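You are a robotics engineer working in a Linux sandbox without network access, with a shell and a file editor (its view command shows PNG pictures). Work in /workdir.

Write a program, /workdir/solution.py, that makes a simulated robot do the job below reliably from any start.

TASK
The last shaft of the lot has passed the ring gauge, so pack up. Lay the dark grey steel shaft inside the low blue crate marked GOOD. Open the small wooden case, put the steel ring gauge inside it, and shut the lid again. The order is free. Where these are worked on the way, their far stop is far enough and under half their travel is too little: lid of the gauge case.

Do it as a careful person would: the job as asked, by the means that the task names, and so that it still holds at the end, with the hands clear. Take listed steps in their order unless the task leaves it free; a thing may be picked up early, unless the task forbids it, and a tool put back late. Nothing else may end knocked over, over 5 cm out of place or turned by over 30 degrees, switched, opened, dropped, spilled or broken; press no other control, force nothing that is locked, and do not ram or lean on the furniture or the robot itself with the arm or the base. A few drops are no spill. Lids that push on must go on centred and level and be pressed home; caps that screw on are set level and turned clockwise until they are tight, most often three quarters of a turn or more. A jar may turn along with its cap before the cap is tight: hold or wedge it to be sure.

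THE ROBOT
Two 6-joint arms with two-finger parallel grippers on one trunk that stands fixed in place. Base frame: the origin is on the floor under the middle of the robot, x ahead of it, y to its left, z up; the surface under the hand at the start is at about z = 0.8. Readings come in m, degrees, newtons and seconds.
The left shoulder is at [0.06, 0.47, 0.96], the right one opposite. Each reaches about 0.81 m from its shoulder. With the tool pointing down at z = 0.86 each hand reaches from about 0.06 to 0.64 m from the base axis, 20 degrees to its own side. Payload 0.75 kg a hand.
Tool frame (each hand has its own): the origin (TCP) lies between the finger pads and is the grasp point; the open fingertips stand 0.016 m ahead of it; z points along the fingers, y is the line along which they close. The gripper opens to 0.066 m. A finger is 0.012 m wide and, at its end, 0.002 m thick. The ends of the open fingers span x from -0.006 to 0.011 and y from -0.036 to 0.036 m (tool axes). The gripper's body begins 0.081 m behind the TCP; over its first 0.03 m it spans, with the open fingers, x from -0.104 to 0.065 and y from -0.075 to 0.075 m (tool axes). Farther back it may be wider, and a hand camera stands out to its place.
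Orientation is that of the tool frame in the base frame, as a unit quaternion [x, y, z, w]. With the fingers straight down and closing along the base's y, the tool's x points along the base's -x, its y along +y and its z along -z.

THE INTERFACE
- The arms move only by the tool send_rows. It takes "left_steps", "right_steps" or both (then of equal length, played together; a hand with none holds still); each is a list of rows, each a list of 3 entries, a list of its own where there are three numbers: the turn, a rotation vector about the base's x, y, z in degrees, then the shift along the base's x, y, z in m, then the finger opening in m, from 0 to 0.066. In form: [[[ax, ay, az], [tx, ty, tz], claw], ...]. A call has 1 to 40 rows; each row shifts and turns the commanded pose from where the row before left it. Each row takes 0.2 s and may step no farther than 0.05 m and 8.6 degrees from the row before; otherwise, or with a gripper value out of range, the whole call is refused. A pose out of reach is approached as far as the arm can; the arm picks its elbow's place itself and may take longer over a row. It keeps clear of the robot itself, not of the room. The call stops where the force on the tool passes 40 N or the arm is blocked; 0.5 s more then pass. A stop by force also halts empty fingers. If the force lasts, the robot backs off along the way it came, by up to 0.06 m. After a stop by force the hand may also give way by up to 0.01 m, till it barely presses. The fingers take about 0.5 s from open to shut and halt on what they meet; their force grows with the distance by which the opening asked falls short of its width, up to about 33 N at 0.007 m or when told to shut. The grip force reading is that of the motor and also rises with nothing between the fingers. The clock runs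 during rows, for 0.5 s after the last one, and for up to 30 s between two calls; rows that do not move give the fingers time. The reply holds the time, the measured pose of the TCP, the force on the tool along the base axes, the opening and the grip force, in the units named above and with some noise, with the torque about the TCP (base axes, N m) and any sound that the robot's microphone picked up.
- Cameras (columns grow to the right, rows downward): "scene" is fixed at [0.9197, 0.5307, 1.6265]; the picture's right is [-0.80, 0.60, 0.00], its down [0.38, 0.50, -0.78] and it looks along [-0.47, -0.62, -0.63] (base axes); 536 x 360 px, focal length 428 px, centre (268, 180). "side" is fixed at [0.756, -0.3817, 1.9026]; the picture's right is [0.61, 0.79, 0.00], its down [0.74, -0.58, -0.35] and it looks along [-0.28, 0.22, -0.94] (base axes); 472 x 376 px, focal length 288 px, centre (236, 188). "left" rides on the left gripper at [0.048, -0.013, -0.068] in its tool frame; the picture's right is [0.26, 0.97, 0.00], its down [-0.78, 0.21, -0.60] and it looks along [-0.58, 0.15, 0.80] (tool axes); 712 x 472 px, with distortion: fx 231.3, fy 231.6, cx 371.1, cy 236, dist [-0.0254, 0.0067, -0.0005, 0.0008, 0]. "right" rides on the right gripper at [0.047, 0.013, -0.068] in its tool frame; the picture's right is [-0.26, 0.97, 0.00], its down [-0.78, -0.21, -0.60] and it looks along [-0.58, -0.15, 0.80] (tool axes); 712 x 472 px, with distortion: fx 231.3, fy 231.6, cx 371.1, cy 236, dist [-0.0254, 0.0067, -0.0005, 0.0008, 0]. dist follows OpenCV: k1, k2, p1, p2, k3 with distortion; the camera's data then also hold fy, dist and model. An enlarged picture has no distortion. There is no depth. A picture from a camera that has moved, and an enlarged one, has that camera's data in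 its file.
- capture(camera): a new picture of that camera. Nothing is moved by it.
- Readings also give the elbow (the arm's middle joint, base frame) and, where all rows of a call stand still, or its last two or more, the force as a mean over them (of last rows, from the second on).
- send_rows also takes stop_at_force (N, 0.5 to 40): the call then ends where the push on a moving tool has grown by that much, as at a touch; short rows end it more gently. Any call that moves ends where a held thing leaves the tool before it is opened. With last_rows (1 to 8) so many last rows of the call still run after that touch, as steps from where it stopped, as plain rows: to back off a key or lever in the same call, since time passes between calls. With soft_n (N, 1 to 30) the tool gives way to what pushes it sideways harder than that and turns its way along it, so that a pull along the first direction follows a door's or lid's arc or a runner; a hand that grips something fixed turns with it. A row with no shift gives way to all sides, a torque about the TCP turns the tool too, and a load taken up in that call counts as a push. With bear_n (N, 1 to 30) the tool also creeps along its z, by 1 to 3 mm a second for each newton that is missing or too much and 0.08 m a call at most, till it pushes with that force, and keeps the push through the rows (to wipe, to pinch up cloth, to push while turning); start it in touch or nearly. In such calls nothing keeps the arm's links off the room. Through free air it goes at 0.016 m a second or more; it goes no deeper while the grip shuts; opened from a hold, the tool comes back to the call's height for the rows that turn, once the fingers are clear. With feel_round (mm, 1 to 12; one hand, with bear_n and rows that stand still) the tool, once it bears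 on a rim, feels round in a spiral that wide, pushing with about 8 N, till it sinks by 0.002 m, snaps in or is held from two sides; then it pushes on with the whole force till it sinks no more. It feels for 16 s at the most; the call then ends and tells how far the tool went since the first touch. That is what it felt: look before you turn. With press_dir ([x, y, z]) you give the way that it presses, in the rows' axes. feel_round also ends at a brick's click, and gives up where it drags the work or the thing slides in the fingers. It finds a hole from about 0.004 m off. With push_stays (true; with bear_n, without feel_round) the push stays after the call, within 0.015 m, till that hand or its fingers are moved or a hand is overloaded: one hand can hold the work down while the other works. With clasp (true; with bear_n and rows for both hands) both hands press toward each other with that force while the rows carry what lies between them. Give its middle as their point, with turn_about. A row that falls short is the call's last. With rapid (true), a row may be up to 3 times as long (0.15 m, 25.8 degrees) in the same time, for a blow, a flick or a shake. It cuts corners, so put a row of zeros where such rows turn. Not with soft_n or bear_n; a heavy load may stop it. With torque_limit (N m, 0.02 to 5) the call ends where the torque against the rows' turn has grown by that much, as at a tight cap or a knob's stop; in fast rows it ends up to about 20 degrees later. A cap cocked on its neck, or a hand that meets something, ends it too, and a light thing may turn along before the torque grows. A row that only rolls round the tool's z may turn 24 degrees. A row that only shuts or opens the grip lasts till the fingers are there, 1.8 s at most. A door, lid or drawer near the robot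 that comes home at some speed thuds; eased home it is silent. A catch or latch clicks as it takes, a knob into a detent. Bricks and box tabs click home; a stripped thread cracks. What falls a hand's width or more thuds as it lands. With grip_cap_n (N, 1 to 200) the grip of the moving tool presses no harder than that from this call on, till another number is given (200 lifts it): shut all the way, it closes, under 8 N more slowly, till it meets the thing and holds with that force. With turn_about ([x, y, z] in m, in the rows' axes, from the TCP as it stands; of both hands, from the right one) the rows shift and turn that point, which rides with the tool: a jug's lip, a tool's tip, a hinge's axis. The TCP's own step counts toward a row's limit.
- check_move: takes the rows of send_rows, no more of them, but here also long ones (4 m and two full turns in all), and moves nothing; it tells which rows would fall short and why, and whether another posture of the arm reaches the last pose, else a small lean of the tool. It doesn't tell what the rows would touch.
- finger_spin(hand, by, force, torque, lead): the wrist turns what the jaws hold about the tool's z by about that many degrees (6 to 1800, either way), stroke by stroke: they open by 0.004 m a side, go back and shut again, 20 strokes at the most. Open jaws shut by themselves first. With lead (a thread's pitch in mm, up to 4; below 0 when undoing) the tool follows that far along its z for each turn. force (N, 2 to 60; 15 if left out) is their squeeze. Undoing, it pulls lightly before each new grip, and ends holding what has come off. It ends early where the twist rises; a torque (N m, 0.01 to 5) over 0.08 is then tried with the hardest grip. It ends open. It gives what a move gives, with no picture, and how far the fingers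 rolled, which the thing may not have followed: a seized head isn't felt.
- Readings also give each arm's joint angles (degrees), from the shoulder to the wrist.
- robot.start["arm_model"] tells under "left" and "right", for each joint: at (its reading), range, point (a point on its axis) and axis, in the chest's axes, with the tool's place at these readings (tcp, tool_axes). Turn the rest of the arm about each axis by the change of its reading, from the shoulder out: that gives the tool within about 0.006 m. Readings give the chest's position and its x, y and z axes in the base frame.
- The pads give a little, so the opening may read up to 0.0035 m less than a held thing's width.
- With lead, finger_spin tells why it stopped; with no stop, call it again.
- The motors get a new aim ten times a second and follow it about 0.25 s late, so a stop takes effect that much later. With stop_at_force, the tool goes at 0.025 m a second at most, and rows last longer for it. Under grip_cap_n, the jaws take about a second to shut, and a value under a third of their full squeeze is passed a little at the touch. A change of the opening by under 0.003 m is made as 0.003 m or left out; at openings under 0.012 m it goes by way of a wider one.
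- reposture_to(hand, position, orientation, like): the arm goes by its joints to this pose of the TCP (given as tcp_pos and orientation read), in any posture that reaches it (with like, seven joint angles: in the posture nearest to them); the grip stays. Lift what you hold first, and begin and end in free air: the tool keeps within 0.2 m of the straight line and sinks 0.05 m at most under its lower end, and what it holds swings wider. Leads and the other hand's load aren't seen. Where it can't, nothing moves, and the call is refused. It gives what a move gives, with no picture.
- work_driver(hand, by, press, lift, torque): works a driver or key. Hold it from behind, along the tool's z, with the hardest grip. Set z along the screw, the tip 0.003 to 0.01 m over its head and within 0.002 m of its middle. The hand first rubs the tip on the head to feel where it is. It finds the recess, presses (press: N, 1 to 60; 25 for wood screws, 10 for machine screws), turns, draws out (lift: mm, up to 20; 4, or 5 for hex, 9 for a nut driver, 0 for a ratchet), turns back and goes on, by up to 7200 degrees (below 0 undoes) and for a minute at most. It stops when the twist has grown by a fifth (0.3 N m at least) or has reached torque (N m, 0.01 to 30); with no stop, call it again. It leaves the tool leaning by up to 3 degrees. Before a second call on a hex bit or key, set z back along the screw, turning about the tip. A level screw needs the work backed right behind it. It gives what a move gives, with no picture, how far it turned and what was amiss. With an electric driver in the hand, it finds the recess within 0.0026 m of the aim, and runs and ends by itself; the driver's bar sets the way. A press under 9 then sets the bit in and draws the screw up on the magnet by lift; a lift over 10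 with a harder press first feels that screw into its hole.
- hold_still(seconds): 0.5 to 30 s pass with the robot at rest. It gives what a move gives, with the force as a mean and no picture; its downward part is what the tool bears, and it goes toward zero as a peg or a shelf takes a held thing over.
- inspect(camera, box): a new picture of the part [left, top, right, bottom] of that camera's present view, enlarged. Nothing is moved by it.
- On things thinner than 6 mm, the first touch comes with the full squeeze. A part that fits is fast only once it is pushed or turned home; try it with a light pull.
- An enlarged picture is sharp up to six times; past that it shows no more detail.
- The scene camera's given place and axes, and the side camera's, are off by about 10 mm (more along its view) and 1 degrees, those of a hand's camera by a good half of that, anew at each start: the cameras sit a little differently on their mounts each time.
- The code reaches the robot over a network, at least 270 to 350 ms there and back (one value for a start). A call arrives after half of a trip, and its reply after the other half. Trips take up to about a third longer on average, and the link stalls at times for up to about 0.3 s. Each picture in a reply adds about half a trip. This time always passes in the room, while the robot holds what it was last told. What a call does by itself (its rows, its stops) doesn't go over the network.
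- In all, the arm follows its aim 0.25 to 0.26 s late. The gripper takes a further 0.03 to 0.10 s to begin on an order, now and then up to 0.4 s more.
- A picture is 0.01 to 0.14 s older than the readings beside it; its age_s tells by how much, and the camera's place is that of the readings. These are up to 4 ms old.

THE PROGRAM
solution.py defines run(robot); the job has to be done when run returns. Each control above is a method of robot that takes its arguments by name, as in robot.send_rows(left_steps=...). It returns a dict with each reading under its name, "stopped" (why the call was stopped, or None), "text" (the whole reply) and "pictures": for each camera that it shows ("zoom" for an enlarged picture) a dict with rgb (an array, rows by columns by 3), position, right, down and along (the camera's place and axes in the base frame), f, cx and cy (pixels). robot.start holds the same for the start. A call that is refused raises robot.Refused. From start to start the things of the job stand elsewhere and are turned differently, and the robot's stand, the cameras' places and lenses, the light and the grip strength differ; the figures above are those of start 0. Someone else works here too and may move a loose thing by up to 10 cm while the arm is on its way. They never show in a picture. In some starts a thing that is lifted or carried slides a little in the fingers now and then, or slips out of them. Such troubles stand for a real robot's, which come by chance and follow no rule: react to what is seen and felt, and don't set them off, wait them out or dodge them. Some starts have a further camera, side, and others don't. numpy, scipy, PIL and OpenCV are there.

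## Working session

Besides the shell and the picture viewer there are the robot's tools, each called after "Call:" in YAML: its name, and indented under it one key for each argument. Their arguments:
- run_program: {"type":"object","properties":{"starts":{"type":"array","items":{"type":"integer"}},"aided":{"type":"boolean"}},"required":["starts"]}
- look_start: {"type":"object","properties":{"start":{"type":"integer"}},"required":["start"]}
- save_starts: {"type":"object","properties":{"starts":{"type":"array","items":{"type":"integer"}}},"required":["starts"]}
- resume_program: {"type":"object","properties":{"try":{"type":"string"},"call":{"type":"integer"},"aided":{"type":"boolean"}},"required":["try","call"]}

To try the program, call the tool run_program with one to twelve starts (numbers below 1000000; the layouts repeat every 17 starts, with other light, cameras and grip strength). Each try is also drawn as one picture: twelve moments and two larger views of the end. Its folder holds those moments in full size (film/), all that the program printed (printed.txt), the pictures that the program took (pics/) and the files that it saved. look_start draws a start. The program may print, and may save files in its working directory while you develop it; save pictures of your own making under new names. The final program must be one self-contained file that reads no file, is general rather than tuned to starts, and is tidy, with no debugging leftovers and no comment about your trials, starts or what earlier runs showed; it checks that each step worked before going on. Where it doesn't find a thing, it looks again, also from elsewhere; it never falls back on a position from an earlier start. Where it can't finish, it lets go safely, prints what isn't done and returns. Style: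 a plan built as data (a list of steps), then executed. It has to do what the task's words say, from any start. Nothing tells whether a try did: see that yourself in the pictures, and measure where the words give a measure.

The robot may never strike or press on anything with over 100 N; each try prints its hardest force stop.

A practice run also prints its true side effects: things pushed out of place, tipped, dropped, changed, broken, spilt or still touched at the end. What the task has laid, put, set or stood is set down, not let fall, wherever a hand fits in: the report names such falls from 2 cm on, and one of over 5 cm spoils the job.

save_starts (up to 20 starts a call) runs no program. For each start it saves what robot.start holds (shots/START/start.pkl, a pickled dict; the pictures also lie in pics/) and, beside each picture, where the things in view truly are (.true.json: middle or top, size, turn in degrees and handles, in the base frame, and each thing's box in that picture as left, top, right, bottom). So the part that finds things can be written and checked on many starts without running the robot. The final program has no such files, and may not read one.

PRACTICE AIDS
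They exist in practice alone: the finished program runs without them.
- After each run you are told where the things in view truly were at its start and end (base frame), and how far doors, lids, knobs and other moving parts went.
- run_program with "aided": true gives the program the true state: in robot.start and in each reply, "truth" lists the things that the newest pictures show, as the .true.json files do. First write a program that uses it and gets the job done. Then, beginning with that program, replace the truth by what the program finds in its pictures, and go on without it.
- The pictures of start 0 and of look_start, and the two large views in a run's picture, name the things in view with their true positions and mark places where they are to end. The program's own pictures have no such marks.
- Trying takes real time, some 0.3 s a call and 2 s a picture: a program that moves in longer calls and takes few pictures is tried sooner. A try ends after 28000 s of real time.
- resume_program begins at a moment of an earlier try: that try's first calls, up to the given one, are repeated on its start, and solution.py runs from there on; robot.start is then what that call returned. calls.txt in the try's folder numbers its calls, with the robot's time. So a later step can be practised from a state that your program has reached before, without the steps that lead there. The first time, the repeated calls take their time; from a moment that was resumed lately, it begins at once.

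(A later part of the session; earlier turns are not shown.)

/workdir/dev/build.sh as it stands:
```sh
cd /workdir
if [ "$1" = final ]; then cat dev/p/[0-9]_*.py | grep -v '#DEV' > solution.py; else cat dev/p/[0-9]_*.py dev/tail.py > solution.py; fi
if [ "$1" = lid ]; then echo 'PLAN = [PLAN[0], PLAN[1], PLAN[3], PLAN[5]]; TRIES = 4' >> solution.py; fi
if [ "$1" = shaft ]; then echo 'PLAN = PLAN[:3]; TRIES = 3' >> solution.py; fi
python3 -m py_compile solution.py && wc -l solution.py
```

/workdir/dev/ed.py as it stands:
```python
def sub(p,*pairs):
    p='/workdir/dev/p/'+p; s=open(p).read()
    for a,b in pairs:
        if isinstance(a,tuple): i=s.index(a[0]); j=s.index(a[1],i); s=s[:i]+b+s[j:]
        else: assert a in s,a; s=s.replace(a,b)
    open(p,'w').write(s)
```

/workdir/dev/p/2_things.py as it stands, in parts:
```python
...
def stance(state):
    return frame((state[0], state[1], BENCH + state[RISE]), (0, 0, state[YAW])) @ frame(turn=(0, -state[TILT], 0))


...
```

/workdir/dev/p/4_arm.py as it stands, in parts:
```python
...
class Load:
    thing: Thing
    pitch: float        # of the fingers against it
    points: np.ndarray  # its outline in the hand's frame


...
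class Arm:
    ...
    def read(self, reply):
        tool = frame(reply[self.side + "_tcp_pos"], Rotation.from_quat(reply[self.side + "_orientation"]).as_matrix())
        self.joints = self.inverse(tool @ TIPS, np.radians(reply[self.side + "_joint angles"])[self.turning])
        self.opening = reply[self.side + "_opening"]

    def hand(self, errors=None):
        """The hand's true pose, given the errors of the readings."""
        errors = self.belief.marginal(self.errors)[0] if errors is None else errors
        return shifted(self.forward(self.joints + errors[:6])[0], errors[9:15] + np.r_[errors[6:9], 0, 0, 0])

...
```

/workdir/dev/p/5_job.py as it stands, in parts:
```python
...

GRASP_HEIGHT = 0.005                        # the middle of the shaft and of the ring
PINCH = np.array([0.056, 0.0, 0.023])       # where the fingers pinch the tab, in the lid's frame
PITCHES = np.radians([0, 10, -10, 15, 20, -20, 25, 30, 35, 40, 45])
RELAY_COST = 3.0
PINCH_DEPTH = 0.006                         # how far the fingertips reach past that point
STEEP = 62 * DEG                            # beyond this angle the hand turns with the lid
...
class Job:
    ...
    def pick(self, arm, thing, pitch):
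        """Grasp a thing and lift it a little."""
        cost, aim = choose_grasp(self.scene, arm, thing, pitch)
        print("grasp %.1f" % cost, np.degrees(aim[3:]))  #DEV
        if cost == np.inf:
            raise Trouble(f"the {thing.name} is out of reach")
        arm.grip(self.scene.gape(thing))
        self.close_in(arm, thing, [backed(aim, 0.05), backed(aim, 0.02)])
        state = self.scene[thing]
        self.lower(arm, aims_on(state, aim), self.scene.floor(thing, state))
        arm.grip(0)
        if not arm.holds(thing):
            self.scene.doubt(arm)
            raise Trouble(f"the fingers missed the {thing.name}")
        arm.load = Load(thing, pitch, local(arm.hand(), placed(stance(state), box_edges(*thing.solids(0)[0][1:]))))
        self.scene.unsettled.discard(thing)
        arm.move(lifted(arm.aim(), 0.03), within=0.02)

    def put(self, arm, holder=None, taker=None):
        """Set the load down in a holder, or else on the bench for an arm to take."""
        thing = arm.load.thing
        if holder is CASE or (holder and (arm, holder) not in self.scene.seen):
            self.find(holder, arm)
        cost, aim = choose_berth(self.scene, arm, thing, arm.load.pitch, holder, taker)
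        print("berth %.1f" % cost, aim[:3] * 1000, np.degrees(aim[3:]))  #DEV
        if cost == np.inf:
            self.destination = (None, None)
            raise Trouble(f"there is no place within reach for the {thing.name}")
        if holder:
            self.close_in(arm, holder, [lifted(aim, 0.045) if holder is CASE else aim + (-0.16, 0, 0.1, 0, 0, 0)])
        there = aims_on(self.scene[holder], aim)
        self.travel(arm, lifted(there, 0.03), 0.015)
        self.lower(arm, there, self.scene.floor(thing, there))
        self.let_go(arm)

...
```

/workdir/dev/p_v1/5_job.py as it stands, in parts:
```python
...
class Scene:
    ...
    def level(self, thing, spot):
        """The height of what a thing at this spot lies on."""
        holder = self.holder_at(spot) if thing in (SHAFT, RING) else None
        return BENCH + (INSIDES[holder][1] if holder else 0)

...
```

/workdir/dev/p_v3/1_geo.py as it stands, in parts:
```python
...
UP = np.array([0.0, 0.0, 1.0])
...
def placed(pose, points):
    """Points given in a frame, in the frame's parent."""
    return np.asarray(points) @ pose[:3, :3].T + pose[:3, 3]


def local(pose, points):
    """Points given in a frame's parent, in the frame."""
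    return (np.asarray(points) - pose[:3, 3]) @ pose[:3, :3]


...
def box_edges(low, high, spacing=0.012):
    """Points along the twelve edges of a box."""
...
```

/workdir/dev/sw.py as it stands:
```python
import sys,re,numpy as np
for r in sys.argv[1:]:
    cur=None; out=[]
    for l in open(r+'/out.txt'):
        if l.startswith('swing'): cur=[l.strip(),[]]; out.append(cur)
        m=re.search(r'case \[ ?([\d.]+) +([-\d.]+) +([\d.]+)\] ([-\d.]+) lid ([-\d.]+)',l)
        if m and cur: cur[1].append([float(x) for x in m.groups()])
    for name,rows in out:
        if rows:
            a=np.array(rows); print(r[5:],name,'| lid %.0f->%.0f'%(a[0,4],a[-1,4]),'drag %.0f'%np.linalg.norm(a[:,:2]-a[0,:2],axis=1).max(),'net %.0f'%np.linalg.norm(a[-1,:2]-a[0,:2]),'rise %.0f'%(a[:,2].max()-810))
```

Call:
run_program:
  starts: [349,350,351,352,353,354,355,356]
  aided: true

```text
start 349: the program ran to its end; ended at 307 s after 130 calls; force stops 0; side effects: none; picture: runs/031_start349/film.png
truly, at the start (base frame, m): dark steel shaft middle [0.337, -0.188, 0.805], turned -99.0 degrees; crate for good shafts top [0.73, -0.32, 0.814], turned -90.0 degrees; lid of the gauge case middle [0.373, 0.078, 0.824], turned to -0.0 degrees (shut 0.0, open 105.0); 10 mm GO ring gauge middle [0.412, -0.08, 0.805], turned 107.0 degrees; gauge case top [0.373, 0.077, 0.806], turned 146.0 degrees; wooden gauge case middle [0.373, 0.077, 0.81], turned 146.0 degrees; dial arm middle [0.588, 0.016, 0.925], turned to -0.0 degrees (shut 0.0, open 100.0); dial plunger middle [0.575, 0.02, 0.874], slid to -0.0 (shut 0.0, open 0.008)
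truly, at the end (base frame, m): dark steel shaft middle [0.692, -0.32, 0.819], turned -130.0 degrees; crate for good shafts top [0.73, -0.32, 0.814], turned -90.0 degrees; lid of the gauge case middle [0.372, 0.076, 0.824], turned to -0.0 degrees (shut 0.0, open 105.0); 10 mm GO ring gauge middle [0.375, 0.08, 0.811], turned -56.0 degrees; gauge case top [0.372, 0.076, 0.806], turned 146.0 degrees; steel shaft middle [0.647, 0.475, 0.805], turned 180.0 degrees; steel shaft middle [0.651, 0.444, 0.805], turned 180.0 degrees; steel shaft middle [0.648, 0.495, 0.805], turned 180.0 degrees; steel shaft middle [0.647, 0.506, 0.805], turned 180.0 degrees; steel shaft middle [0.659, 0.454, 0.805], turned 180.0 degrees; red-marked steel shaft middle [0.662, 0.465, 0.805], turned 180.0 degrees; steel shaft middle [0.662, 0.485, 0.805], turned 180.0 degrees; yellow-marked steel shaft middle [0.657, 0.515, 0.805], turned 180.0 degrees; reject crate middle [0.62, -0.64, 0.837], turned -90.0 degrees; wooden gauge case middle [0.372, 0.076, 0.81], turned 146.0 degrees
truly, parts that move: lid of the gauge case turns from 0 (shut) to 105 (open) degrees: -0 at the start, -0 to 105 on the way, -0 at the end; dial arm turns from 0 (shut) to 100 (open) degrees: -0 at the start, -0 to -0 on the way, -0 at the end; dial plunger slides from 0 (shut) to 8 (open) mm: -0 at the start, -0 to -0 on the way, -0 at the end; right bench drawer slides from 0 (shut) to 340 (open) mm: 0 at the start, 0 to 0 on the way, 0 at the end; dial needle turns from 0 (shut) to 576 (open) degrees: -0.1 at the start, -0.1 to -0.1 on the way, -0.1 at the end; sliding jaw of the caliper slides from 0 (shut) to 130 (open) mm: 20 at the start, 20 to 20 on the way, 20 at the end

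start 350: the program ran to its end; ended at 300 s after 123 calls; force stops 0; side effects: none; picture: runs/031_start350/film.png
truly, at the start (base frame, m): dark steel shaft middle [0.365, -0.213, 0.805], turned 123.0 degrees; crate for good shafts top [0.73, -0.32, 0.814], turned -90.0 degrees; lid of the gauge case middle [0.39, 0.254, 0.824], turned to -0.0 degrees (shut 0.0, open 105.0); 10 mm GO ring gauge middle [0.486, -0.091, 0.805], turned -89.0 degrees; gauge case top [0.391, 0.254, 0.806], turned -87.0 degrees; wooden gauge case middle [0.391, 0.254, 0.81], turned -87.0 degrees; dial needle middle [0.564, 0.02, 0.931], turned to -0.1 degrees (shut 0.0, open 576.0); dial arm middle [0.588, 0.016, 0.925], turned to -0.0 degrees (shut 0.0, open 100.0); dial plunger middle [0.575, 0.02, 0.874], slid to -0.0 (shut 0.0, open 0.008)
truly, at the end (base frame, m): dark steel shaft middle [0.695, -0.325, 0.819], turned 50.0 degrees; crate for good shafts top [0.73, -0.32, 0.814], turned -90.0 degrees; lid of the gauge case middle [0.391, 0.254, 0.824], turned to -0.0 degrees (shut 0.0, open 105.0); 10 mm GO ring gauge middle [0.387, 0.252, 0.811], turned -162.0 degrees; gauge case top [0.392, 0.254, 0.806], turned -84.0 degrees; wooden gauge case middle [0.392, 0.254, 0.81], turned -84.0 degrees; steel shaft middle [0.647, 0.475, 0.805], turned 180.0 degrees; steel shaft middle [0.651, 0.444, 0.805], turned -180.0 degrees; steel shaft middle [0.648, 0.496, 0.805], turned -180.0 degrees; steel shaft middle [0.647, 0.506, 0.805], turned -180.0 degrees; steel shaft middle [0.659, 0.454, 0.805], turned -180.0 degrees; red-marked steel shaft middle [0.662, 0.465, 0.805], turned -180.0 degrees; steel shaft middle [0.662, 0.486, 0.805], turned -180.0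 degrees; yellow-marked steel shaft middle [0.657, 0.515, 0.805], turned 180.0 degrees; reject crate middle [0.62, -0.64, 0.837], turned -90.0 degrees
truly, parts that move: lid of the gauge case turns from 0 (shut) to 105 (open) degrees: -0 at the start, -0 to 105 on the way, -0 at the end; dial needle turns from 0 (shut) to 576 (open) degrees: -0.1 at the start, -0.1 to -0.1 on the way, -0.1 at the end; dial arm turns from 0 (shut) to 100 (open) degrees: -0 at the start, -0 to -0 on the way, -0 at the end; dial plunger slides from 0 (shut) to 8 (open) mm: -0 at the start, -0 to -0 on the way, -0 at the end; sliding jaw of the caliper slides from 0 (shut) to 130 (open) mm: 20 at the start, 20 to 20 on the way, 20 at the end

start 351: the program ran to its end; ended at 321 s after 139 calls; force stops 0; side effects: none; picture: runs/031_start351/film.png
truly, at the start (base frame, m): dark steel shaft middle [0.344, -0.114, 0.805], turned -130.0 degrees; crate for good shafts top [0.78, -0.32, 0.814], turned -90.0 degrees; lid of the gauge case middle [0.455, 0.127, 0.824], turned to -0.0 degrees (shut 0.0, open 105.0); 10 mm GO ring gauge middle [0.465, -0.186, 0.805], turned 143.0 degrees; gauge case top [0.454, 0.127, 0.806], turned 67.0 degrees; wooden gauge case middle [0.454, 0.127, 0.81], turned 67.0 degrees; dial needle middle [0.614, 0.02, 0.931], turned to -0.1 degrees (shut 0.0, open 576.0); dial arm middle [0.638, 0.016, 0.925], turned to -0.0 degrees (shut 0.0, open 100.0); dial plunger middle [0.625, 0.02, 0.874], slid to -0.0 (shut 0.0, open 0.008)
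truly, at the end (base frame, m): dark steel shaft middle [0.749, -0.327, 0.819], turned 135.0 degrees; crate for good shafts top [0.78, -0.32, 0.814], turned -90.0 degrees; lid of the gauge case middle [0.453, 0.129, 0.824], turned to -0.0 degrees (shut 0.0, open 105.0); 10 mm GO ring gauge middle [0.46, 0.146, 0.811], turned -11.0 degrees; gauge case top [0.452, 0.129, 0.806], turned 66.0 degrees; wooden gauge case middle [0.452, 0.129, 0.81], turned 66.0 degrees; right bench drawer middle [0.442, -0.48, 0.652], slid to 0.0 (shut 0.0, open 0.34); reject crate middle [0.67, -0.64, 0.837], turned -90.0 degrees
truly, parts that move: lid of the gauge case turns from 0 (shut) to 105 (open) degrees: -0 at the start, -0 to 105 on the way, -0 at the end; dial needle turns from 0 (shut) to 576 (open) degrees: -0.1 at the start, -0.1 to -0.1 on the way, -0.1 at the end; dial arm turns from 0 (shut) to 100 (open) degrees: -0 at the start, -0 to -0 on the way, -0 at the end; dial plunger slides from 0 (shut) to 8 (open) mm: -0 at the start, -0 to -0 on the way, -0 at the end; right bench drawer slides from 0 (shut) to 340 (open) mm: 0 at the start, 0 to 0 on the way, 0 at the end; digital scale tare button slides from 0 (shut) to 2 (open) mm: -0 at the start, -0 to -0 on the way, -0 at the end; sliding jaw of the caliper slides from 0 (shut) to 130 (open) mm: 20 at the start, 20 to 20 on the way, 20 at the end

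start 352: the program ran to its end; ended at 279 s after 112 calls; force stops 0; side effects: none; picture: runs/031_start352/film.png
truly, at the start (base frame, m): dark steel shaft middle [0.4, -0.149, 0.805], turned -22.0 degrees; crate for good shafts top [0.78, -0.27, 0.814], turned -90.0 degrees; lid of the gauge case middle [0.426, 0.103, 0.824], turned to -0.0 degrees (shut 0.0, open 105.0); 10 mm GO ring gauge middle [0.365, -0.03, 0.805], turned -1.0 degrees; gauge case top [0.425, 0.103, 0.806], turned 130.0 degrees; wooden gauge case middle [0.425, 0.103, 0.81], turned 130.0 degrees; dial arm middle [0.638, 0.066, 0.925], turned to -0.0 degrees (shut 0.0, open 100.0); dial plunger middle [0.625, 0.07, 0.874], slid to -0.0 (shut 0.0, open 0.008)
truly, at the end (base frame, m): dark steel shaft middle [0.75, -0.294, 0.819], turned 40.0 degrees; crate for good shafts top [0.78, -0.27, 0.814], turned -90.0 degrees; lid of the gauge case middle [0.423, 0.098, 0.824], turned to -0.0 degrees (shut 0.0, open 105.0); 10 mm GO ring gauge middle [0.421, 0.095, 0.811], turned -137.0 degrees; gauge case top [0.422, 0.097, 0.806], turned 130.0 degrees; right bench drawer middle [0.442, -0.43, 0.652], slid to 0.0 (shut 0.0, open 0.34); wooden gauge case middle [0.422, 0.097, 0.81], turned 130.0 degrees; reject crate middle [0.67, -0.59, 0.837], turned -90.0 degrees; steel shaft middle [0.701, 0.494, 0.805], turned 180.0 degrees; steel shaft middle [0.697, 0.525, 0.805], turned 180.0 degrees
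truly, parts that move: lid of the gauge case turns from 0 (shut) to 105 (open) degrees: -0 at the start, -0 to 105 on the way, -0 at the end; dial arm turns from 0 (shut) to 100 (open) degrees: -0 at the start, -0 to -0 on the way, -0 at the end; dial plunger slides from 0 (shut) to 8 (open) mm: -0 at the start, -0 to -0 on the way, -0 at the end; right bench drawer slides from 0 (shut) to 340 (open) mm: 0 at the start, 0 to 0 on the way, 0 at the end; dial needle turns from 0 (shut) to 576 (open) degrees: -0.1 at the start, -0.1 to -0.1 on the way, -0.1 at the end; sliding jaw of the caliper slides from 0 (shut) to 130 (open) mm: 20 at the start, 20 to 20 on the way, 20 at the end

start 353: the program ran to its end; ended at 266 s after 112 calls; force stops 0; side effects: none; picture: runs/031_start353/film.png
truly, at the start (base frame, m): dark steel shaft middle [0.344, -0.127, 0.805], turned -179.0 degrees; crate for good shafts top [0.797, -0.198, 0.814], turned 91.0 degrees; lid of the gauge case middle [0.336, 0.191, 0.824], turned to -0.0 degrees (shut 0.0, open 105.0); 10 mm GO ring gauge middle [0.46, 0.009, 0.805], turned -56.0 degrees; gauge case top [0.335, 0.191, 0.806], turned 66.0 degrees; wooden gauge case middle [0.335, 0.191, 0.81], turned 66.0 degrees; dial needle middle [0.564, 0.12, 0.931], turned to -0.1 degrees (shut 0.0, open 576.0); dial arm middle [0.588, 0.116, 0.925], turned to -0.0 degrees (shut 0.0, open 100.0); dial plunger middle [0.575, 0.12, 0.874], slid to -0.0 (shut 0.0, open 0.008)
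truly, at the end (base frame, m): dark steel shaft middle [0.765, -0.224, 0.819], turned -139.0 degrees; crate for good shafts top [0.797, -0.198, 0.814], turned 91.0 degrees; lid of the gauge case middle [0.331, 0.193, 0.824], turned to -0.0 degrees (shut 0.0, open 105.0); 10 mm GO ring gauge middle [0.332, 0.193, 0.811], turned 164.0 degrees; gauge case top [0.33, 0.193, 0.806], turned 64.0 degrees; wooden gauge case middle [0.33, 0.193, 0.81], turned 64.0 degrees; reject crate middle [0.62, -0.54, 0.837], turned -90.0 degrees; dial needle middle [0.564, 0.12, 0.931], turned to -0.1 degrees (shut 0.0, open 576.0); steel shaft middle [0.651, 0.544, 0.805], turned -180.0 degrees; dial arm middle [0.588, 0.116, 0.925], turned to -0.0 degrees (shut 0.0, open 100.0); steel shaft middle [0.622, -0.2, 0.819], turned 91.0 degrees; dial plunger middle [0.575, 0.12, 0.874], slid to -0.0 (shut 0.0, open 0.008); steel shaft middle [0.647, 0.575, 0.805], turned 180.0 degrees; steel shaft middle [0.659, 0.554, 0.805], turned -180.0 degrees; steel shaft middle [0.632, -0.2, 0.819], turned 91.0 degrees; red-marked steel shaft middle [0.662, 0.565, 0.805], turned -180.0 degrees
truly, parts that move: lid of the gauge case turns from 0 (shut) to 105 (open) degrees: -0 at the start, -0 to 105 on the way, -0 at the end; dial needle turns from 0 (shut) to 576 (open) degrees: -0.1 at the start, -0.1 to -0.1 on the way, -0.1 at the end; dial arm turns from 0 (shut) to 100 (open) degrees: -0 at the start, -0 to -0 on the way, -0 at the end; dial plunger slides from 0 (shut) to 8 (open) mm: -0 at the start, -0 to -0 on the way, -0 at the end; right bench drawer slides from 0 (shut) to 340 (open) mm: 0 at the start, 0 to 0 on the way, 0 at the end; digital scale tare button slides from 0 (shut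) to 2 (open) mm: -0 at the start, -0 to -0 on the way, -0 at the end; sliding jaw of the caliper slides from 0 (shut) to 130 (open) mm: 20 at the start, 20 to 20 on the way, 20 at the end

start 354: the program ran to its end; ended at 300 s after 129 calls; force stops 0; side effects: none; picture: runs/031_start354/film.png
truly, at the start (base frame, m): dark steel shaft middle [0.31, -0.173, 0.805], turned 90.0 degrees; crate for good shafts top [0.741, -0.258, 0.814], turned 86.0 degrees; lid of the gauge case middle [0.444, 0.122, 0.824], turned to -0.0 degrees (shut 0.0, open 105.0); 10 mm GO ring gauge middle [0.447, -0.109, 0.805], turned 99.0 degrees; gauge case top [0.445, 0.122, 0.806], turned -82.0 degrees; steel shaft middle [0.566, -0.247, 0.819], turned 86.0 degrees; wooden gauge case middle [0.445, 0.122, 0.81], turned -82.0 degrees; steel shaft middle [0.577, -0.248, 0.819], turned 86.0 degrees; steel shaft middle [0.587, -0.248, 0.819], turned 86.0 degrees; dial arm middle [0.638, 0.066, 0.925], turned to -0.0 degrees (shut 0.0, open 100.0); dial plunger middle [0.625, 0.07, 0.874], slid to -0.0 (shut 0.0, open 0.008)
truly, at the end (base frame, m): dark steel shaft middle [0.708, -0.266, 0.819], turned 42.0 degrees; crate for good shafts top [0.741, -0.258, 0.814], turned 86.0 degrees; lid of the gauge case middle [0.444, 0.12, 0.824], turned to -0.0 degrees (shut 0.0, open 105.0); 10 mm GO ring gauge middle [0.443, 0.117, 0.811], turned -158.0 degrees; gauge case top [0.444, 0.12, 0.806], turned -83.0 degrees; steel shaft middle [0.566, -0.247, 0.819], turned 86.0 degrees; steel shaft middle [0.577, -0.248, 0.819], turned 86.0 degrees; steel shaft middle [0.587, -0.248, 0.819], turned 86.0 degrees; wooden gauge case middle [0.444, 0.12, 0.81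], turned -83.0 degrees; right bench drawer middle [0.443, -0.43, 0.652], slid to 0.0 (shut 0.0, open 0.34); reject crate middle [0.67, -0.59, 0.837], turned -90.0 degrees; steel shaft middle [0.701, 0.494, 0.805], turned -180.0 degrees; steel shaft middle [0.709, 0.504, 0.805], turned -180.0 degrees; red-marked steel shaft middle [0.712, 0.515, 0.805], turned -180.0 degrees
truly, parts that move: lid of the gauge case turns from 0 (shut) to 105 (open) degrees: -0 at the start, -0 to 105 on the way, -0 at the end; dial arm turns from 0 (shut) to 100 (open) degrees: -0 at the start, -0 to -0 on the way, -0 at the end; dial plunger slides from 0 (shut) to 8 (open) mm: -0 at the start, -0 to -0 on the way, -0 at the end; right bench drawer slides from 0 (shut) to 340 (open) mm: 0 at the start, 0 to 0 on the way, 0 at the end; dial needle turns from 0 (shut) to 576 (open) degrees: -0.1 at the start, -0.1 to -0.1 on the way, -0.1 at the end; sliding jaw of the caliper slides from 0 (shut) to 130 (open) mm: 20 at the start, 20 to 20 on the way, 20 at the end

start 355: the program ran to its end; ended at 288 s after 132 calls; force stops 0; side effects: none; picture: runs/031_start355/film.png
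truly, at the start (base frame, m): dark steel shaft middle [0.395, -0.095, 0.805], turned -72.0 degrees; crate for good shafts top [0.73, -0.32, 0.814], turned -90.0 degrees; lid of the gauge case middle [0.453, 0.189, 0.824], turned to -0.0 degrees (shut 0.0, open 105.0); 10 mm GO ring gauge middle [0.309, -0.001, 0.805], turned 10.0 degrees; gauge case top [0.454, 0.189, 0.806], turned -124.0 degrees; dial arm middle [0.588, 0.016, 0.925], turned to -0.0 degrees (shut 0.0, open 100.0); wooden gauge case middle [0.454, 0.189, 0.81], turned -124.0 degrees
truly, at the end (base frame, m): dark steel shaft middle [0.691, -0.314, 0.819], turned 130.0 degrees; crate for good shafts top [0.73, -0.32, 0.814], turned -90.0 degrees; lid of the gauge case middle [0.453, 0.188, 0.824], turned to -0.0 degrees (shut 0.0, open 105.0); 10 mm GO ring gauge middle [0.453, 0.187, 0.811], turned 35.0 degrees; gauge case top [0.454, 0.188, 0.806], turned -124.0 degrees; wooden gauge case middle [0.454, 0.188, 0.81], turned -124.0 degrees; steel shaft middle [0.651, 0.444, 0.805], turned -180.0 degrees; reject crate middle [0.62, -0.64, 0.837], turned -90.0 degrees
truly, parts that move: lid of the gauge case turns from 0 (shut) to 105 (open) degrees: -0 at the start, -0 to 105 on the way, -0 at the end; dial arm turns from 0 (shut) to 100 (open) degrees: -0 at the start, -0 to -0 on the way, -0 at the end; dial needle turns from 0 (shut) to 576 (open) degrees: -0.1 at the start, -0.1 to -0.1 on the way, -0.1 at the end; dial plunger slides from 0 (shut) to 8 (open) mm: -0 at the start, -0 to -0 on the way, -0 at the end; sliding jaw of the caliper slides from 0 (shut) to 130 (open) mm: 20 at the start, 20 to 20 on the way, 20 at the end

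start 356: the program ran to its end; ended at 269 s after 112 calls; force stops 0; side effects: none; picture: runs/031_start356/film.png
truly, at the start (base frame, m): dark steel shaft middle [0.288, -0.045, 0.805], turned -129.0 degrees; crate for good shafts top [0.73, -0.32, 0.814], turned -90.0 degrees; lid of the gauge case middle [0.461, 0.22, 0.824], turned to -0.0 degrees (shut 0.0, open 105.0); 10 mm GO ring gauge middle [0.406, -0.041, 0.805], turned 41.0 degrees; gauge case top [0.462, 0.221, 0.806], turned -51.0 degrees; wooden gauge case middle [0.462, 0.221, 0.81], turned -51.0 degrees; dial arm middle [0.588, 0.016, 0.925], turned to -0.0 degrees (shut 0.0, open 100.0); dial plunger middle [0.575, 0.02, 0.874], slid to -0.0 (shut 0.0, open 0.008)
truly, at the end (base frame, m): dark steel shaft middle [0.691, -0.321, 0.819], turned 130.0 degrees; crate for good shafts top [0.73, -0.32, 0.814], turned -90.0 degrees; lid of the gauge case middle [0.467, 0.222, 0.824], turned to -0.0 degrees (shut 0.0, open 105.0); 10 mm GO ring gauge middle [0.465, 0.22, 0.811], turned 128.0 degrees; gauge case top [0.468, 0.222, 0.806], turned -49.0 degrees; wooden gauge case middle [0.468, 0.222, 0.81], turned -49.0 degrees; steel shaft middle [0.651, 0.444, 0.805], turned 180.0 degrees; steel shaft middle [0.647, 0.475, 0.805], turned 180.0 degrees; steel shaft middle [0.648, 0.495, 0.805], turned 180.0 degrees; steel shaft middle [0.647, 0.506, 0.805], turned 180.0 degrees; steel shaft middle [0.659, 0.454, 0.805], turned 180.0 degrees; red-marked steel shaft middle [0.662, 0.465, 0.805], turned 180.0 degrees; steel shaft middle [0.662, 0.485, 0.805], turned 180.0 degrees; yellow-marked steel shaft middle [0.657, 0.515, 0.805], turned 180.0 degrees; reject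 crate middle [0.62, -0.64, 0.837], turned -90.0 degrees
truly, parts that move: lid of the gauge case turns from 0 (shut) to 105 (open) degrees: -0 at the start, -0 to 105 on the way, -0 at the end; dial arm turns from 0 (shut) to 100 (open) degrees: -0 at the start, -0 to -0 on the way, -0 at the end; dial plunger slides from 0 (shut) to 8 (open) mm: -0 at the start, -0 to -0 on the way, -0 at the end; right bench drawer slides from 0 (shut) to 340 (open) mm: 0 at the start, 0 to 0 on the way, 0 at the end; dial needle turns from 0 (shut) to 576 (open) degrees: -0.1 at the start, -0.1 to -0.1 on the way, -0.1 at the end; sliding jaw of the caliper slides from 0 (shut) to 130 (open) mm: 20 at the start, 20 to 20 on the way, 20 at the end
```

```bash
cd /workdir; for d in runs/03[01]_*; do echo "$d: $(grep -E '^([a-z ]+: |Not done|All is|Trace)|WRIST|STOP' $d/out.txt | grep -v 'force on the tool changed' | cut -c1-120 | tr '\n' '|') $(grep -E '^  mount' $d/out.txt | tr -d '\n') $(grep cpu $d/out.txt) minshare $(grep -E '^M#.*stay' $d/out.txt | awk '{for(i=1;i<=NF;i++) if($i=="stay") print $(i+1)}' | sort | head -3 | tr '\n' ' ')"; done; python3 dev/sw.py runs/03[01]_* | cut -c1-200
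```

```text
runs/030_start340: All is packed up.|   mount left [np.float64(1.0)]  mount right [np.float64(1.0)] cpu 36 minshare 0.95 0.96 0.96 
runs/030_start341: All is packed up.|   mount left [np.float64(1.0)]  mount right [np.float64(1.0)] cpu 36 minshare 0.91 0.94 0.96 
runs/030_start342: All is packed up.|   mount left [np.float64(1.0)]  mount right [np.float64(1.0)] cpu 50 minshare 0.76 0.77 0.79 
runs/030_start343: All is packed up.|   mount left [np.float64(1.0)]  mount right [np.float64(0.97)] cpu 41 minshare 0.76 0.79 0.94 
runs/030_start344: All is packed up.|   mount left [np.float64(1.0)]  mount right [np.float64(1.0)] cpu 41 minshare 0.88 0.94 0.95 
runs/030_start345: All is packed up.|   mount left [np.float64(1.0)]  mount right [np.float64(1.0)] cpu 41 minshare 0.77 0.83 0.85 
runs/030_start346: All is packed up.|   mount left [np.float64(1.0)]  mount right [np.float64(1.0)] cpu 38 minshare 0.92 0.94 0.95 
runs/030_start347: All is packed up.|   mount left [np.float64(1.0)]  mount right [np.float64(1.0)] cpu 38 minshare 0.86 0.95 0.97 
runs/030_start348: All is packed up.|   mount left [np.float64(1.0)]  mount right [np.float64(0.99)] cpu 39 minshare 0.81 0.88 0.90 
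runs/031_start349: All is packed up.|   mount left [np.float64(1.0)]  mount right [np.float64(0.99)] cpu 44 minshare 0.78 0.81 0.85 
runs/031_start350: All is packed up.|   mount left [np.float64(1.0)]  mount right [np.float64(0.99)] cpu 38 minshare 0.93 0.94 0.96 
runs/031_start351: All is packed up.|   mount left [np.float64(1.0)]  mount right [np.float64(1.0)] cpu 41 minshare 0.84 0.89 0.91 
runs/031_start352: All is packed up.|   mount left [np.float64(1.0)]  mount right [np.float64(1.0)] cpu 34 minshare 0.85 0.91 0.95 
runs/031_start353: All is packed up.|   mount left [np.float64(0.99)]  mount right [np.float64(0.97)] cpu 35 minshare 0.77 0.84 0.86 
runs/031_start354: All is packed up.|   mount left [np.float64(1.0)]  mount right [np.float64(1.0)] cpu 39 minshare 0.88 0.90 0.91 
runs/031_start355: All is packed up.|   mount left [np.float64(1.0)]  mount right [np.float64(1.0)] cpu 39 minshare 0.80 0.84 0.85 
runs/031_start356: All is packed up.|   mount left [np.float64(1.0)]  mount right [np.float64(1.0)] cpu 37 minshare 0.80 0.87 0.87 
030_start340 swing 1.0 left [  0. 104.] [  0.   0. -22.] | lid 12->104 drag 3 net 2 rise 1
030_start340 swing 0.9 left [108.   2.] [  0.   0. -22.] | lid 94->8 drag 13 net 2 rise 3
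030_start341 swing 1.9 left [ -0. 104.] [  0.   0. -13.] | lid 11->104 drag 4 net 4 rise 2
030_start341 swing 1.2 left [104.2   2. ] [  0.   0. -16.] | lid 93->3 drag 8 net 4 rise 1
030_start342 swing 3.4 left [  0. 104.] [ 0.  0. -4.] | lid 9->103 drag 4 net 3 rise 1
030_start342 swing 3.4 left [103.9   2. ] [ 0.  0. -4.] | lid 93->2 drag 9 net 2 rise 1
030_start343 swing 0.9 left [  0. 104.] [  0.   0. -22.] | lid 13->105 drag 2 net 1 rise 0
030_start343 swing 0.9 left [108.2   2. ] [  0.   0. -22.] | lid 94->7 drag 14 net 2 rise 3
030_start344 swing 0.9 left [ -0. 104.] [  0.   0. -22.] | lid 10->105 drag 5 net 4 rise 2
030_start344 swing 0.8 left [105.6   2. ] [  0.   0. -22.] | lid 92->4 drag 13 net 4 rise 2
030_start345 swing 6.1 left [-0. 76.] [180.   0. -25.] | lid 11->78 drag 2 net 2 rise 1
030_start345 swing 4.0 left [ 77.5 104. ] [180.   0. -61.] | lid 86->105 drag 2 net 2 rise 1
030_start345 swing 6.7 left [106.5  83. ] [180.   0. -61.] | lid 95->85 drag 0 net 0 rise 0
030_start345 swing 4.0 left [85.6  2. ] [180.   0. -34.] | lid 72->3 drag 11 net 5 rise 4
030_start346 swing 1.1 left [  0. 104.] [  0.   0. -19.] | lid 12->105 drag 4 net 3 rise 2
030_start346 swing 0.9 left [105.6   2. ] [  0.   0. -19.] | lid 93->4 drag 10 net 4 rise 2
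030_start347 swing 1.1 left [ -0. 104.] [  0.   0. -19.] | lid 10->104 drag 7 net 5 rise 3
030_start347 swing 0.9 left [105.6   2. ] [  0.   0. -19.] | lid 92->3 drag 9 net 5 rise 2
030_start348 swing 0.9 left [  0. 104.] [  0.   0. -22.] | lid 11->105 drag 3 net 1 rise 1
030_start348 swing 0.9 left [104.5   2. ] [  0.   0. -19.] | lid 92->3 drag 11 net 1 rise 2
031_start349 swing 2.7 left [  0. 104.] [180.   0. -40.] | lid 9->104 drag 2 net 2 rise 1
031_start349 swing 2.9 left [104.6   2. ] [180.   0. -40.] | lid 92->0 drag 7 net 2 rise 3
031_start350 swing 1.2 left [  0. 104.] [  0.   0. -25.] | lid 12->104 drag 1 net 1 rise 0
031_start350 swing 1.0 left [107.7   2. ] [180.   0. -22.] | lid 95->5 drag 11 net 2 rise 2
031_start351 swing 7.8 left [ -0. 104.] [0. 0. 8.] | lid 10->103 drag 3 net 2 rise 3
031_start351 swing 4.5 left [104.6  76. ] [  0.   0. -16.] | lid 95->78 drag 1 net 1 rise 1
031_start351 swing 3.3 left [77.6  2. ] [ 0.  0. 14.] | lid 64->2 drag 7 net 1 rise 0
031_start352 swing 5.8 left [ -0. 104.] [180.   0. -13.] | lid 10->105 drag 8 net 6 rise 3
031_start352 swing 4.3 left [103.2   2. ] [180.   0. -16.] | lid 91->3 drag 5 net 4 rise 3
031_start353 swing 1.4 left [  0. 104.] [  0.   0. -16.] | lid 11->105 drag 4 net 2 rise 2
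031_start353 swing 2.1 left [104.5   2. ] [  0.   0. -10.] | lid 92->3 drag 11 net 3 rise 1
031_start354 swing 4.2 left [  0. 104.] [180.   0. -49.] | lid 11->104 drag 4 net 2 rise 1
031_start354 swing 4.5 left [106.6   2. ] [180.   0. -49.] | lid 92->6 drag 12 net 1 rise 2
031_start355 swing 5.4 left [ 0. 83.] [180.   0. -25.] | lid 11->85 drag 2 net 1 rise 1
031_start355 swing 1.3 left [ 85.8 104. ] [180.   0. -52.] | lid 93->103 drag 4 net 4 rise 1
031_start355 swing 5.6 left [107.4  83. ] [180.   0. -52.] | lid 94->90 drag 1 net 1 rise 3
031_start355 swing 3.5 left [91.9  2. ] [180.   0. -31.] | lid 78->2 drag 12 net 3 rise 3
031_start356 swing 1.6 left [  0. 104.] [  0.   0. -31.] | lid 12->104 drag 2 net 2 rise 0
031_start356 swing 1.1 left [106.5   2. ] [180.   0. -25.] | lid 94->4 drag 12 net 4 rise 2
```

```bash
cd /workdir; rm -rf dev/p_v4; cp -r dev/p dev/p_v4; cat > /tmp/e3.py <<'EOF'
exec(open('/workdir/dev/ed.py').read())
sub('4_arm.py',
 ("    points: np.ndarray  # its outline in the hand's frame\n", "    points: np.ndarray  # its outline in the hand's frame, level and with its ends hanging down a little\n"))
sub('5_job.py',
 ('''        arm.load = Load(thing, pitch, local(arm.hand(), placed(stance(state), box_edges(*thing.solids(0)[0][1:]))))
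''','''        level = box_edges(*thing.solids(0)[0][1:])
        hanging = level - SAG * np.abs(level[:, :1]) * UP
        arm.load = Load(thing, pitch, local(arm.hand(), placed(stance(state), np.vstack([level, hanging]))))
'''),
 ("RELAY_COST = 3.0\n", "SAG = 0.22                                  # the slope to which a load may tip between the fingers\nRELAY_COST = 3.0                            # of setting a thing down on the way, to take it anew\n"),
 ("aim + (-0.16, 0, 0.1, 0, 0, 0)", "aim + (-0.16, 0, 0.115, 0, 0, 0)"),
 ('''GRASP_HEIGHT = 0.005                        # the middle of the shaft and of the ring
PINCH = np.array([0.056, 0.0, 0.023])       # where the fingers pinch the tab, in the lid's frame
PITCHES = np.radians([0, 10, -10, 15, 20, -20, 25, 30, 35, 40, 45])
''','''PITCHES = np.radians([0, 10, -10, 15, 20, -20, 25, 30, 35, 40, 45])
GRASP_HEIGHT = 0.005                        # the middle of the shaft and of the ring
'''),
 ("PINCH_DEPTH = 0.006 ", "PINCH = np.array([0.056, 0.0, 0.023])       # where the fingers pinch the tab, in the lid's frame\nPINCH_DEPTH = 0.006 "),
)
EOF
python3 /tmp/e3.py; bash dev/build.sh shaft; grep -h -A12 "^berth" runs/030_start342/out.txt runs/031_start353/out.txt | grep -v "search\|free" | grep " r \|berth" | cut -c1-150 | head -24
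```

```text
1479 solution.py
berth 7.5 [-26.7 -19.9  15.2] [-40.  30.  30.]
  t64 c21 r -> [592 -338 915 | -40 30 30] e [-0.4  0.1 -4.8] F [-16  -5   0] op 9.0   
M#9_1 r crate stay 0.98 at [ 778.4 -318.4] yaw 0.0 off [-1.6  1.6] 0.0 dz 0.1
  t69 c23 r -> [752 -338 845 | -40 30 30] e [ 0.9  1.5 -4.4] F [8 2 4] op 9.0   
  t70 c24 r -> [752 -338 834 | -40 30 30] e [-0.8  1.4 -0.8] F [ 0 -1  3] op 9.0   
  t72 c25 r -> [752 -338 816 | -40 30 30] e [ 0.1 -1.7  1. ] F [5 1 5] op 9.0 G  
  t74 c26 r -> [752 -338 812 | -40 30 30] e [ 1.4 -0.1  3.9] F [-14  -4   6] op 9.0 G  
  grip r (0.024,) op 24.0 gf 0.0 F [-25  -6   2] [753 -336 819 | -39 30 31] 
  t77 c28 r -> [753 -336 869 | -39 30 31] e [ -0.5  -0.9 -14.1] F [  0  -1 -10] op 24.0   
  t80 c29 r -> [622 -295 927 | -19 0 24] e [1.1 0.4 7.5] F [26  9  1] op 24.0   
  grip r (0.066,) op 66.0 gf 0.0 F [-6 -1 -5] [622 -294 934 | -19 1 24] 
berth 2.4 [0.9 1.6 6.4] [330.  10. -20.]
  t198 c74 r -> [320 40 851 | 322 10 -20] e [ 2.3 -2.5  0.7] F [4 6 5] op 30.3   
M#21_1 r case stay 0.96 at [318.5  37. ] yaw -8.4 lid 104.1 off [-9.5 -0. ] -0.4 truelid 105.0 dz 2.0
  t201 c76 r -> [320 38 836 | 322 10 -20] e [-1.5  2.4  0.2] F [4 4 6] op 30.3   
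  t202 c77 r -> [320 38 825 | 322 10 -20] e [-0.1 -1.4 -1.1] F [-2  0  5] op 30.3   
  t204 c78 r -> [320 38 807 | 322 10 -20] e [0.4 0.1 1.8] F [3 5 6] op 30.3 G  
  t206 c79 r -> [320 38 803 | 322 10 -20] e [1.3 2.2 5.8] F [10  9 14] op 30.3 G  
  grip r (0.044,) op 44.2 gf 0.0 F [ 7 10  4] [321 41 810 | -39 11 -20] 
  t209 c81 r -> [321 41 860 | -39 11 -20] e [ -1.   -4.3 -11.4] F [-1 -2 -9] op 44.2   
  t216 c82 r -> [330 -423 1000 | 0 0 0] e [-2.2  3.2 11. ] F [14  4  7] op 44.2   
berth 16.8 [-36.5 -28.7  15.7] [ 40. -20.  45.]
  t68 c21 r -> [605 -233 916 | 41 -20 45] e [-1.6 -0.9 -5.8] F [-15  -6  -1] op 9.1   
  t69 c22 r -> [605 -233 916 | 41 -20 45] e [-0.6  1.1 -2.3] F [ -1  -2 -12] op 9.1   
```

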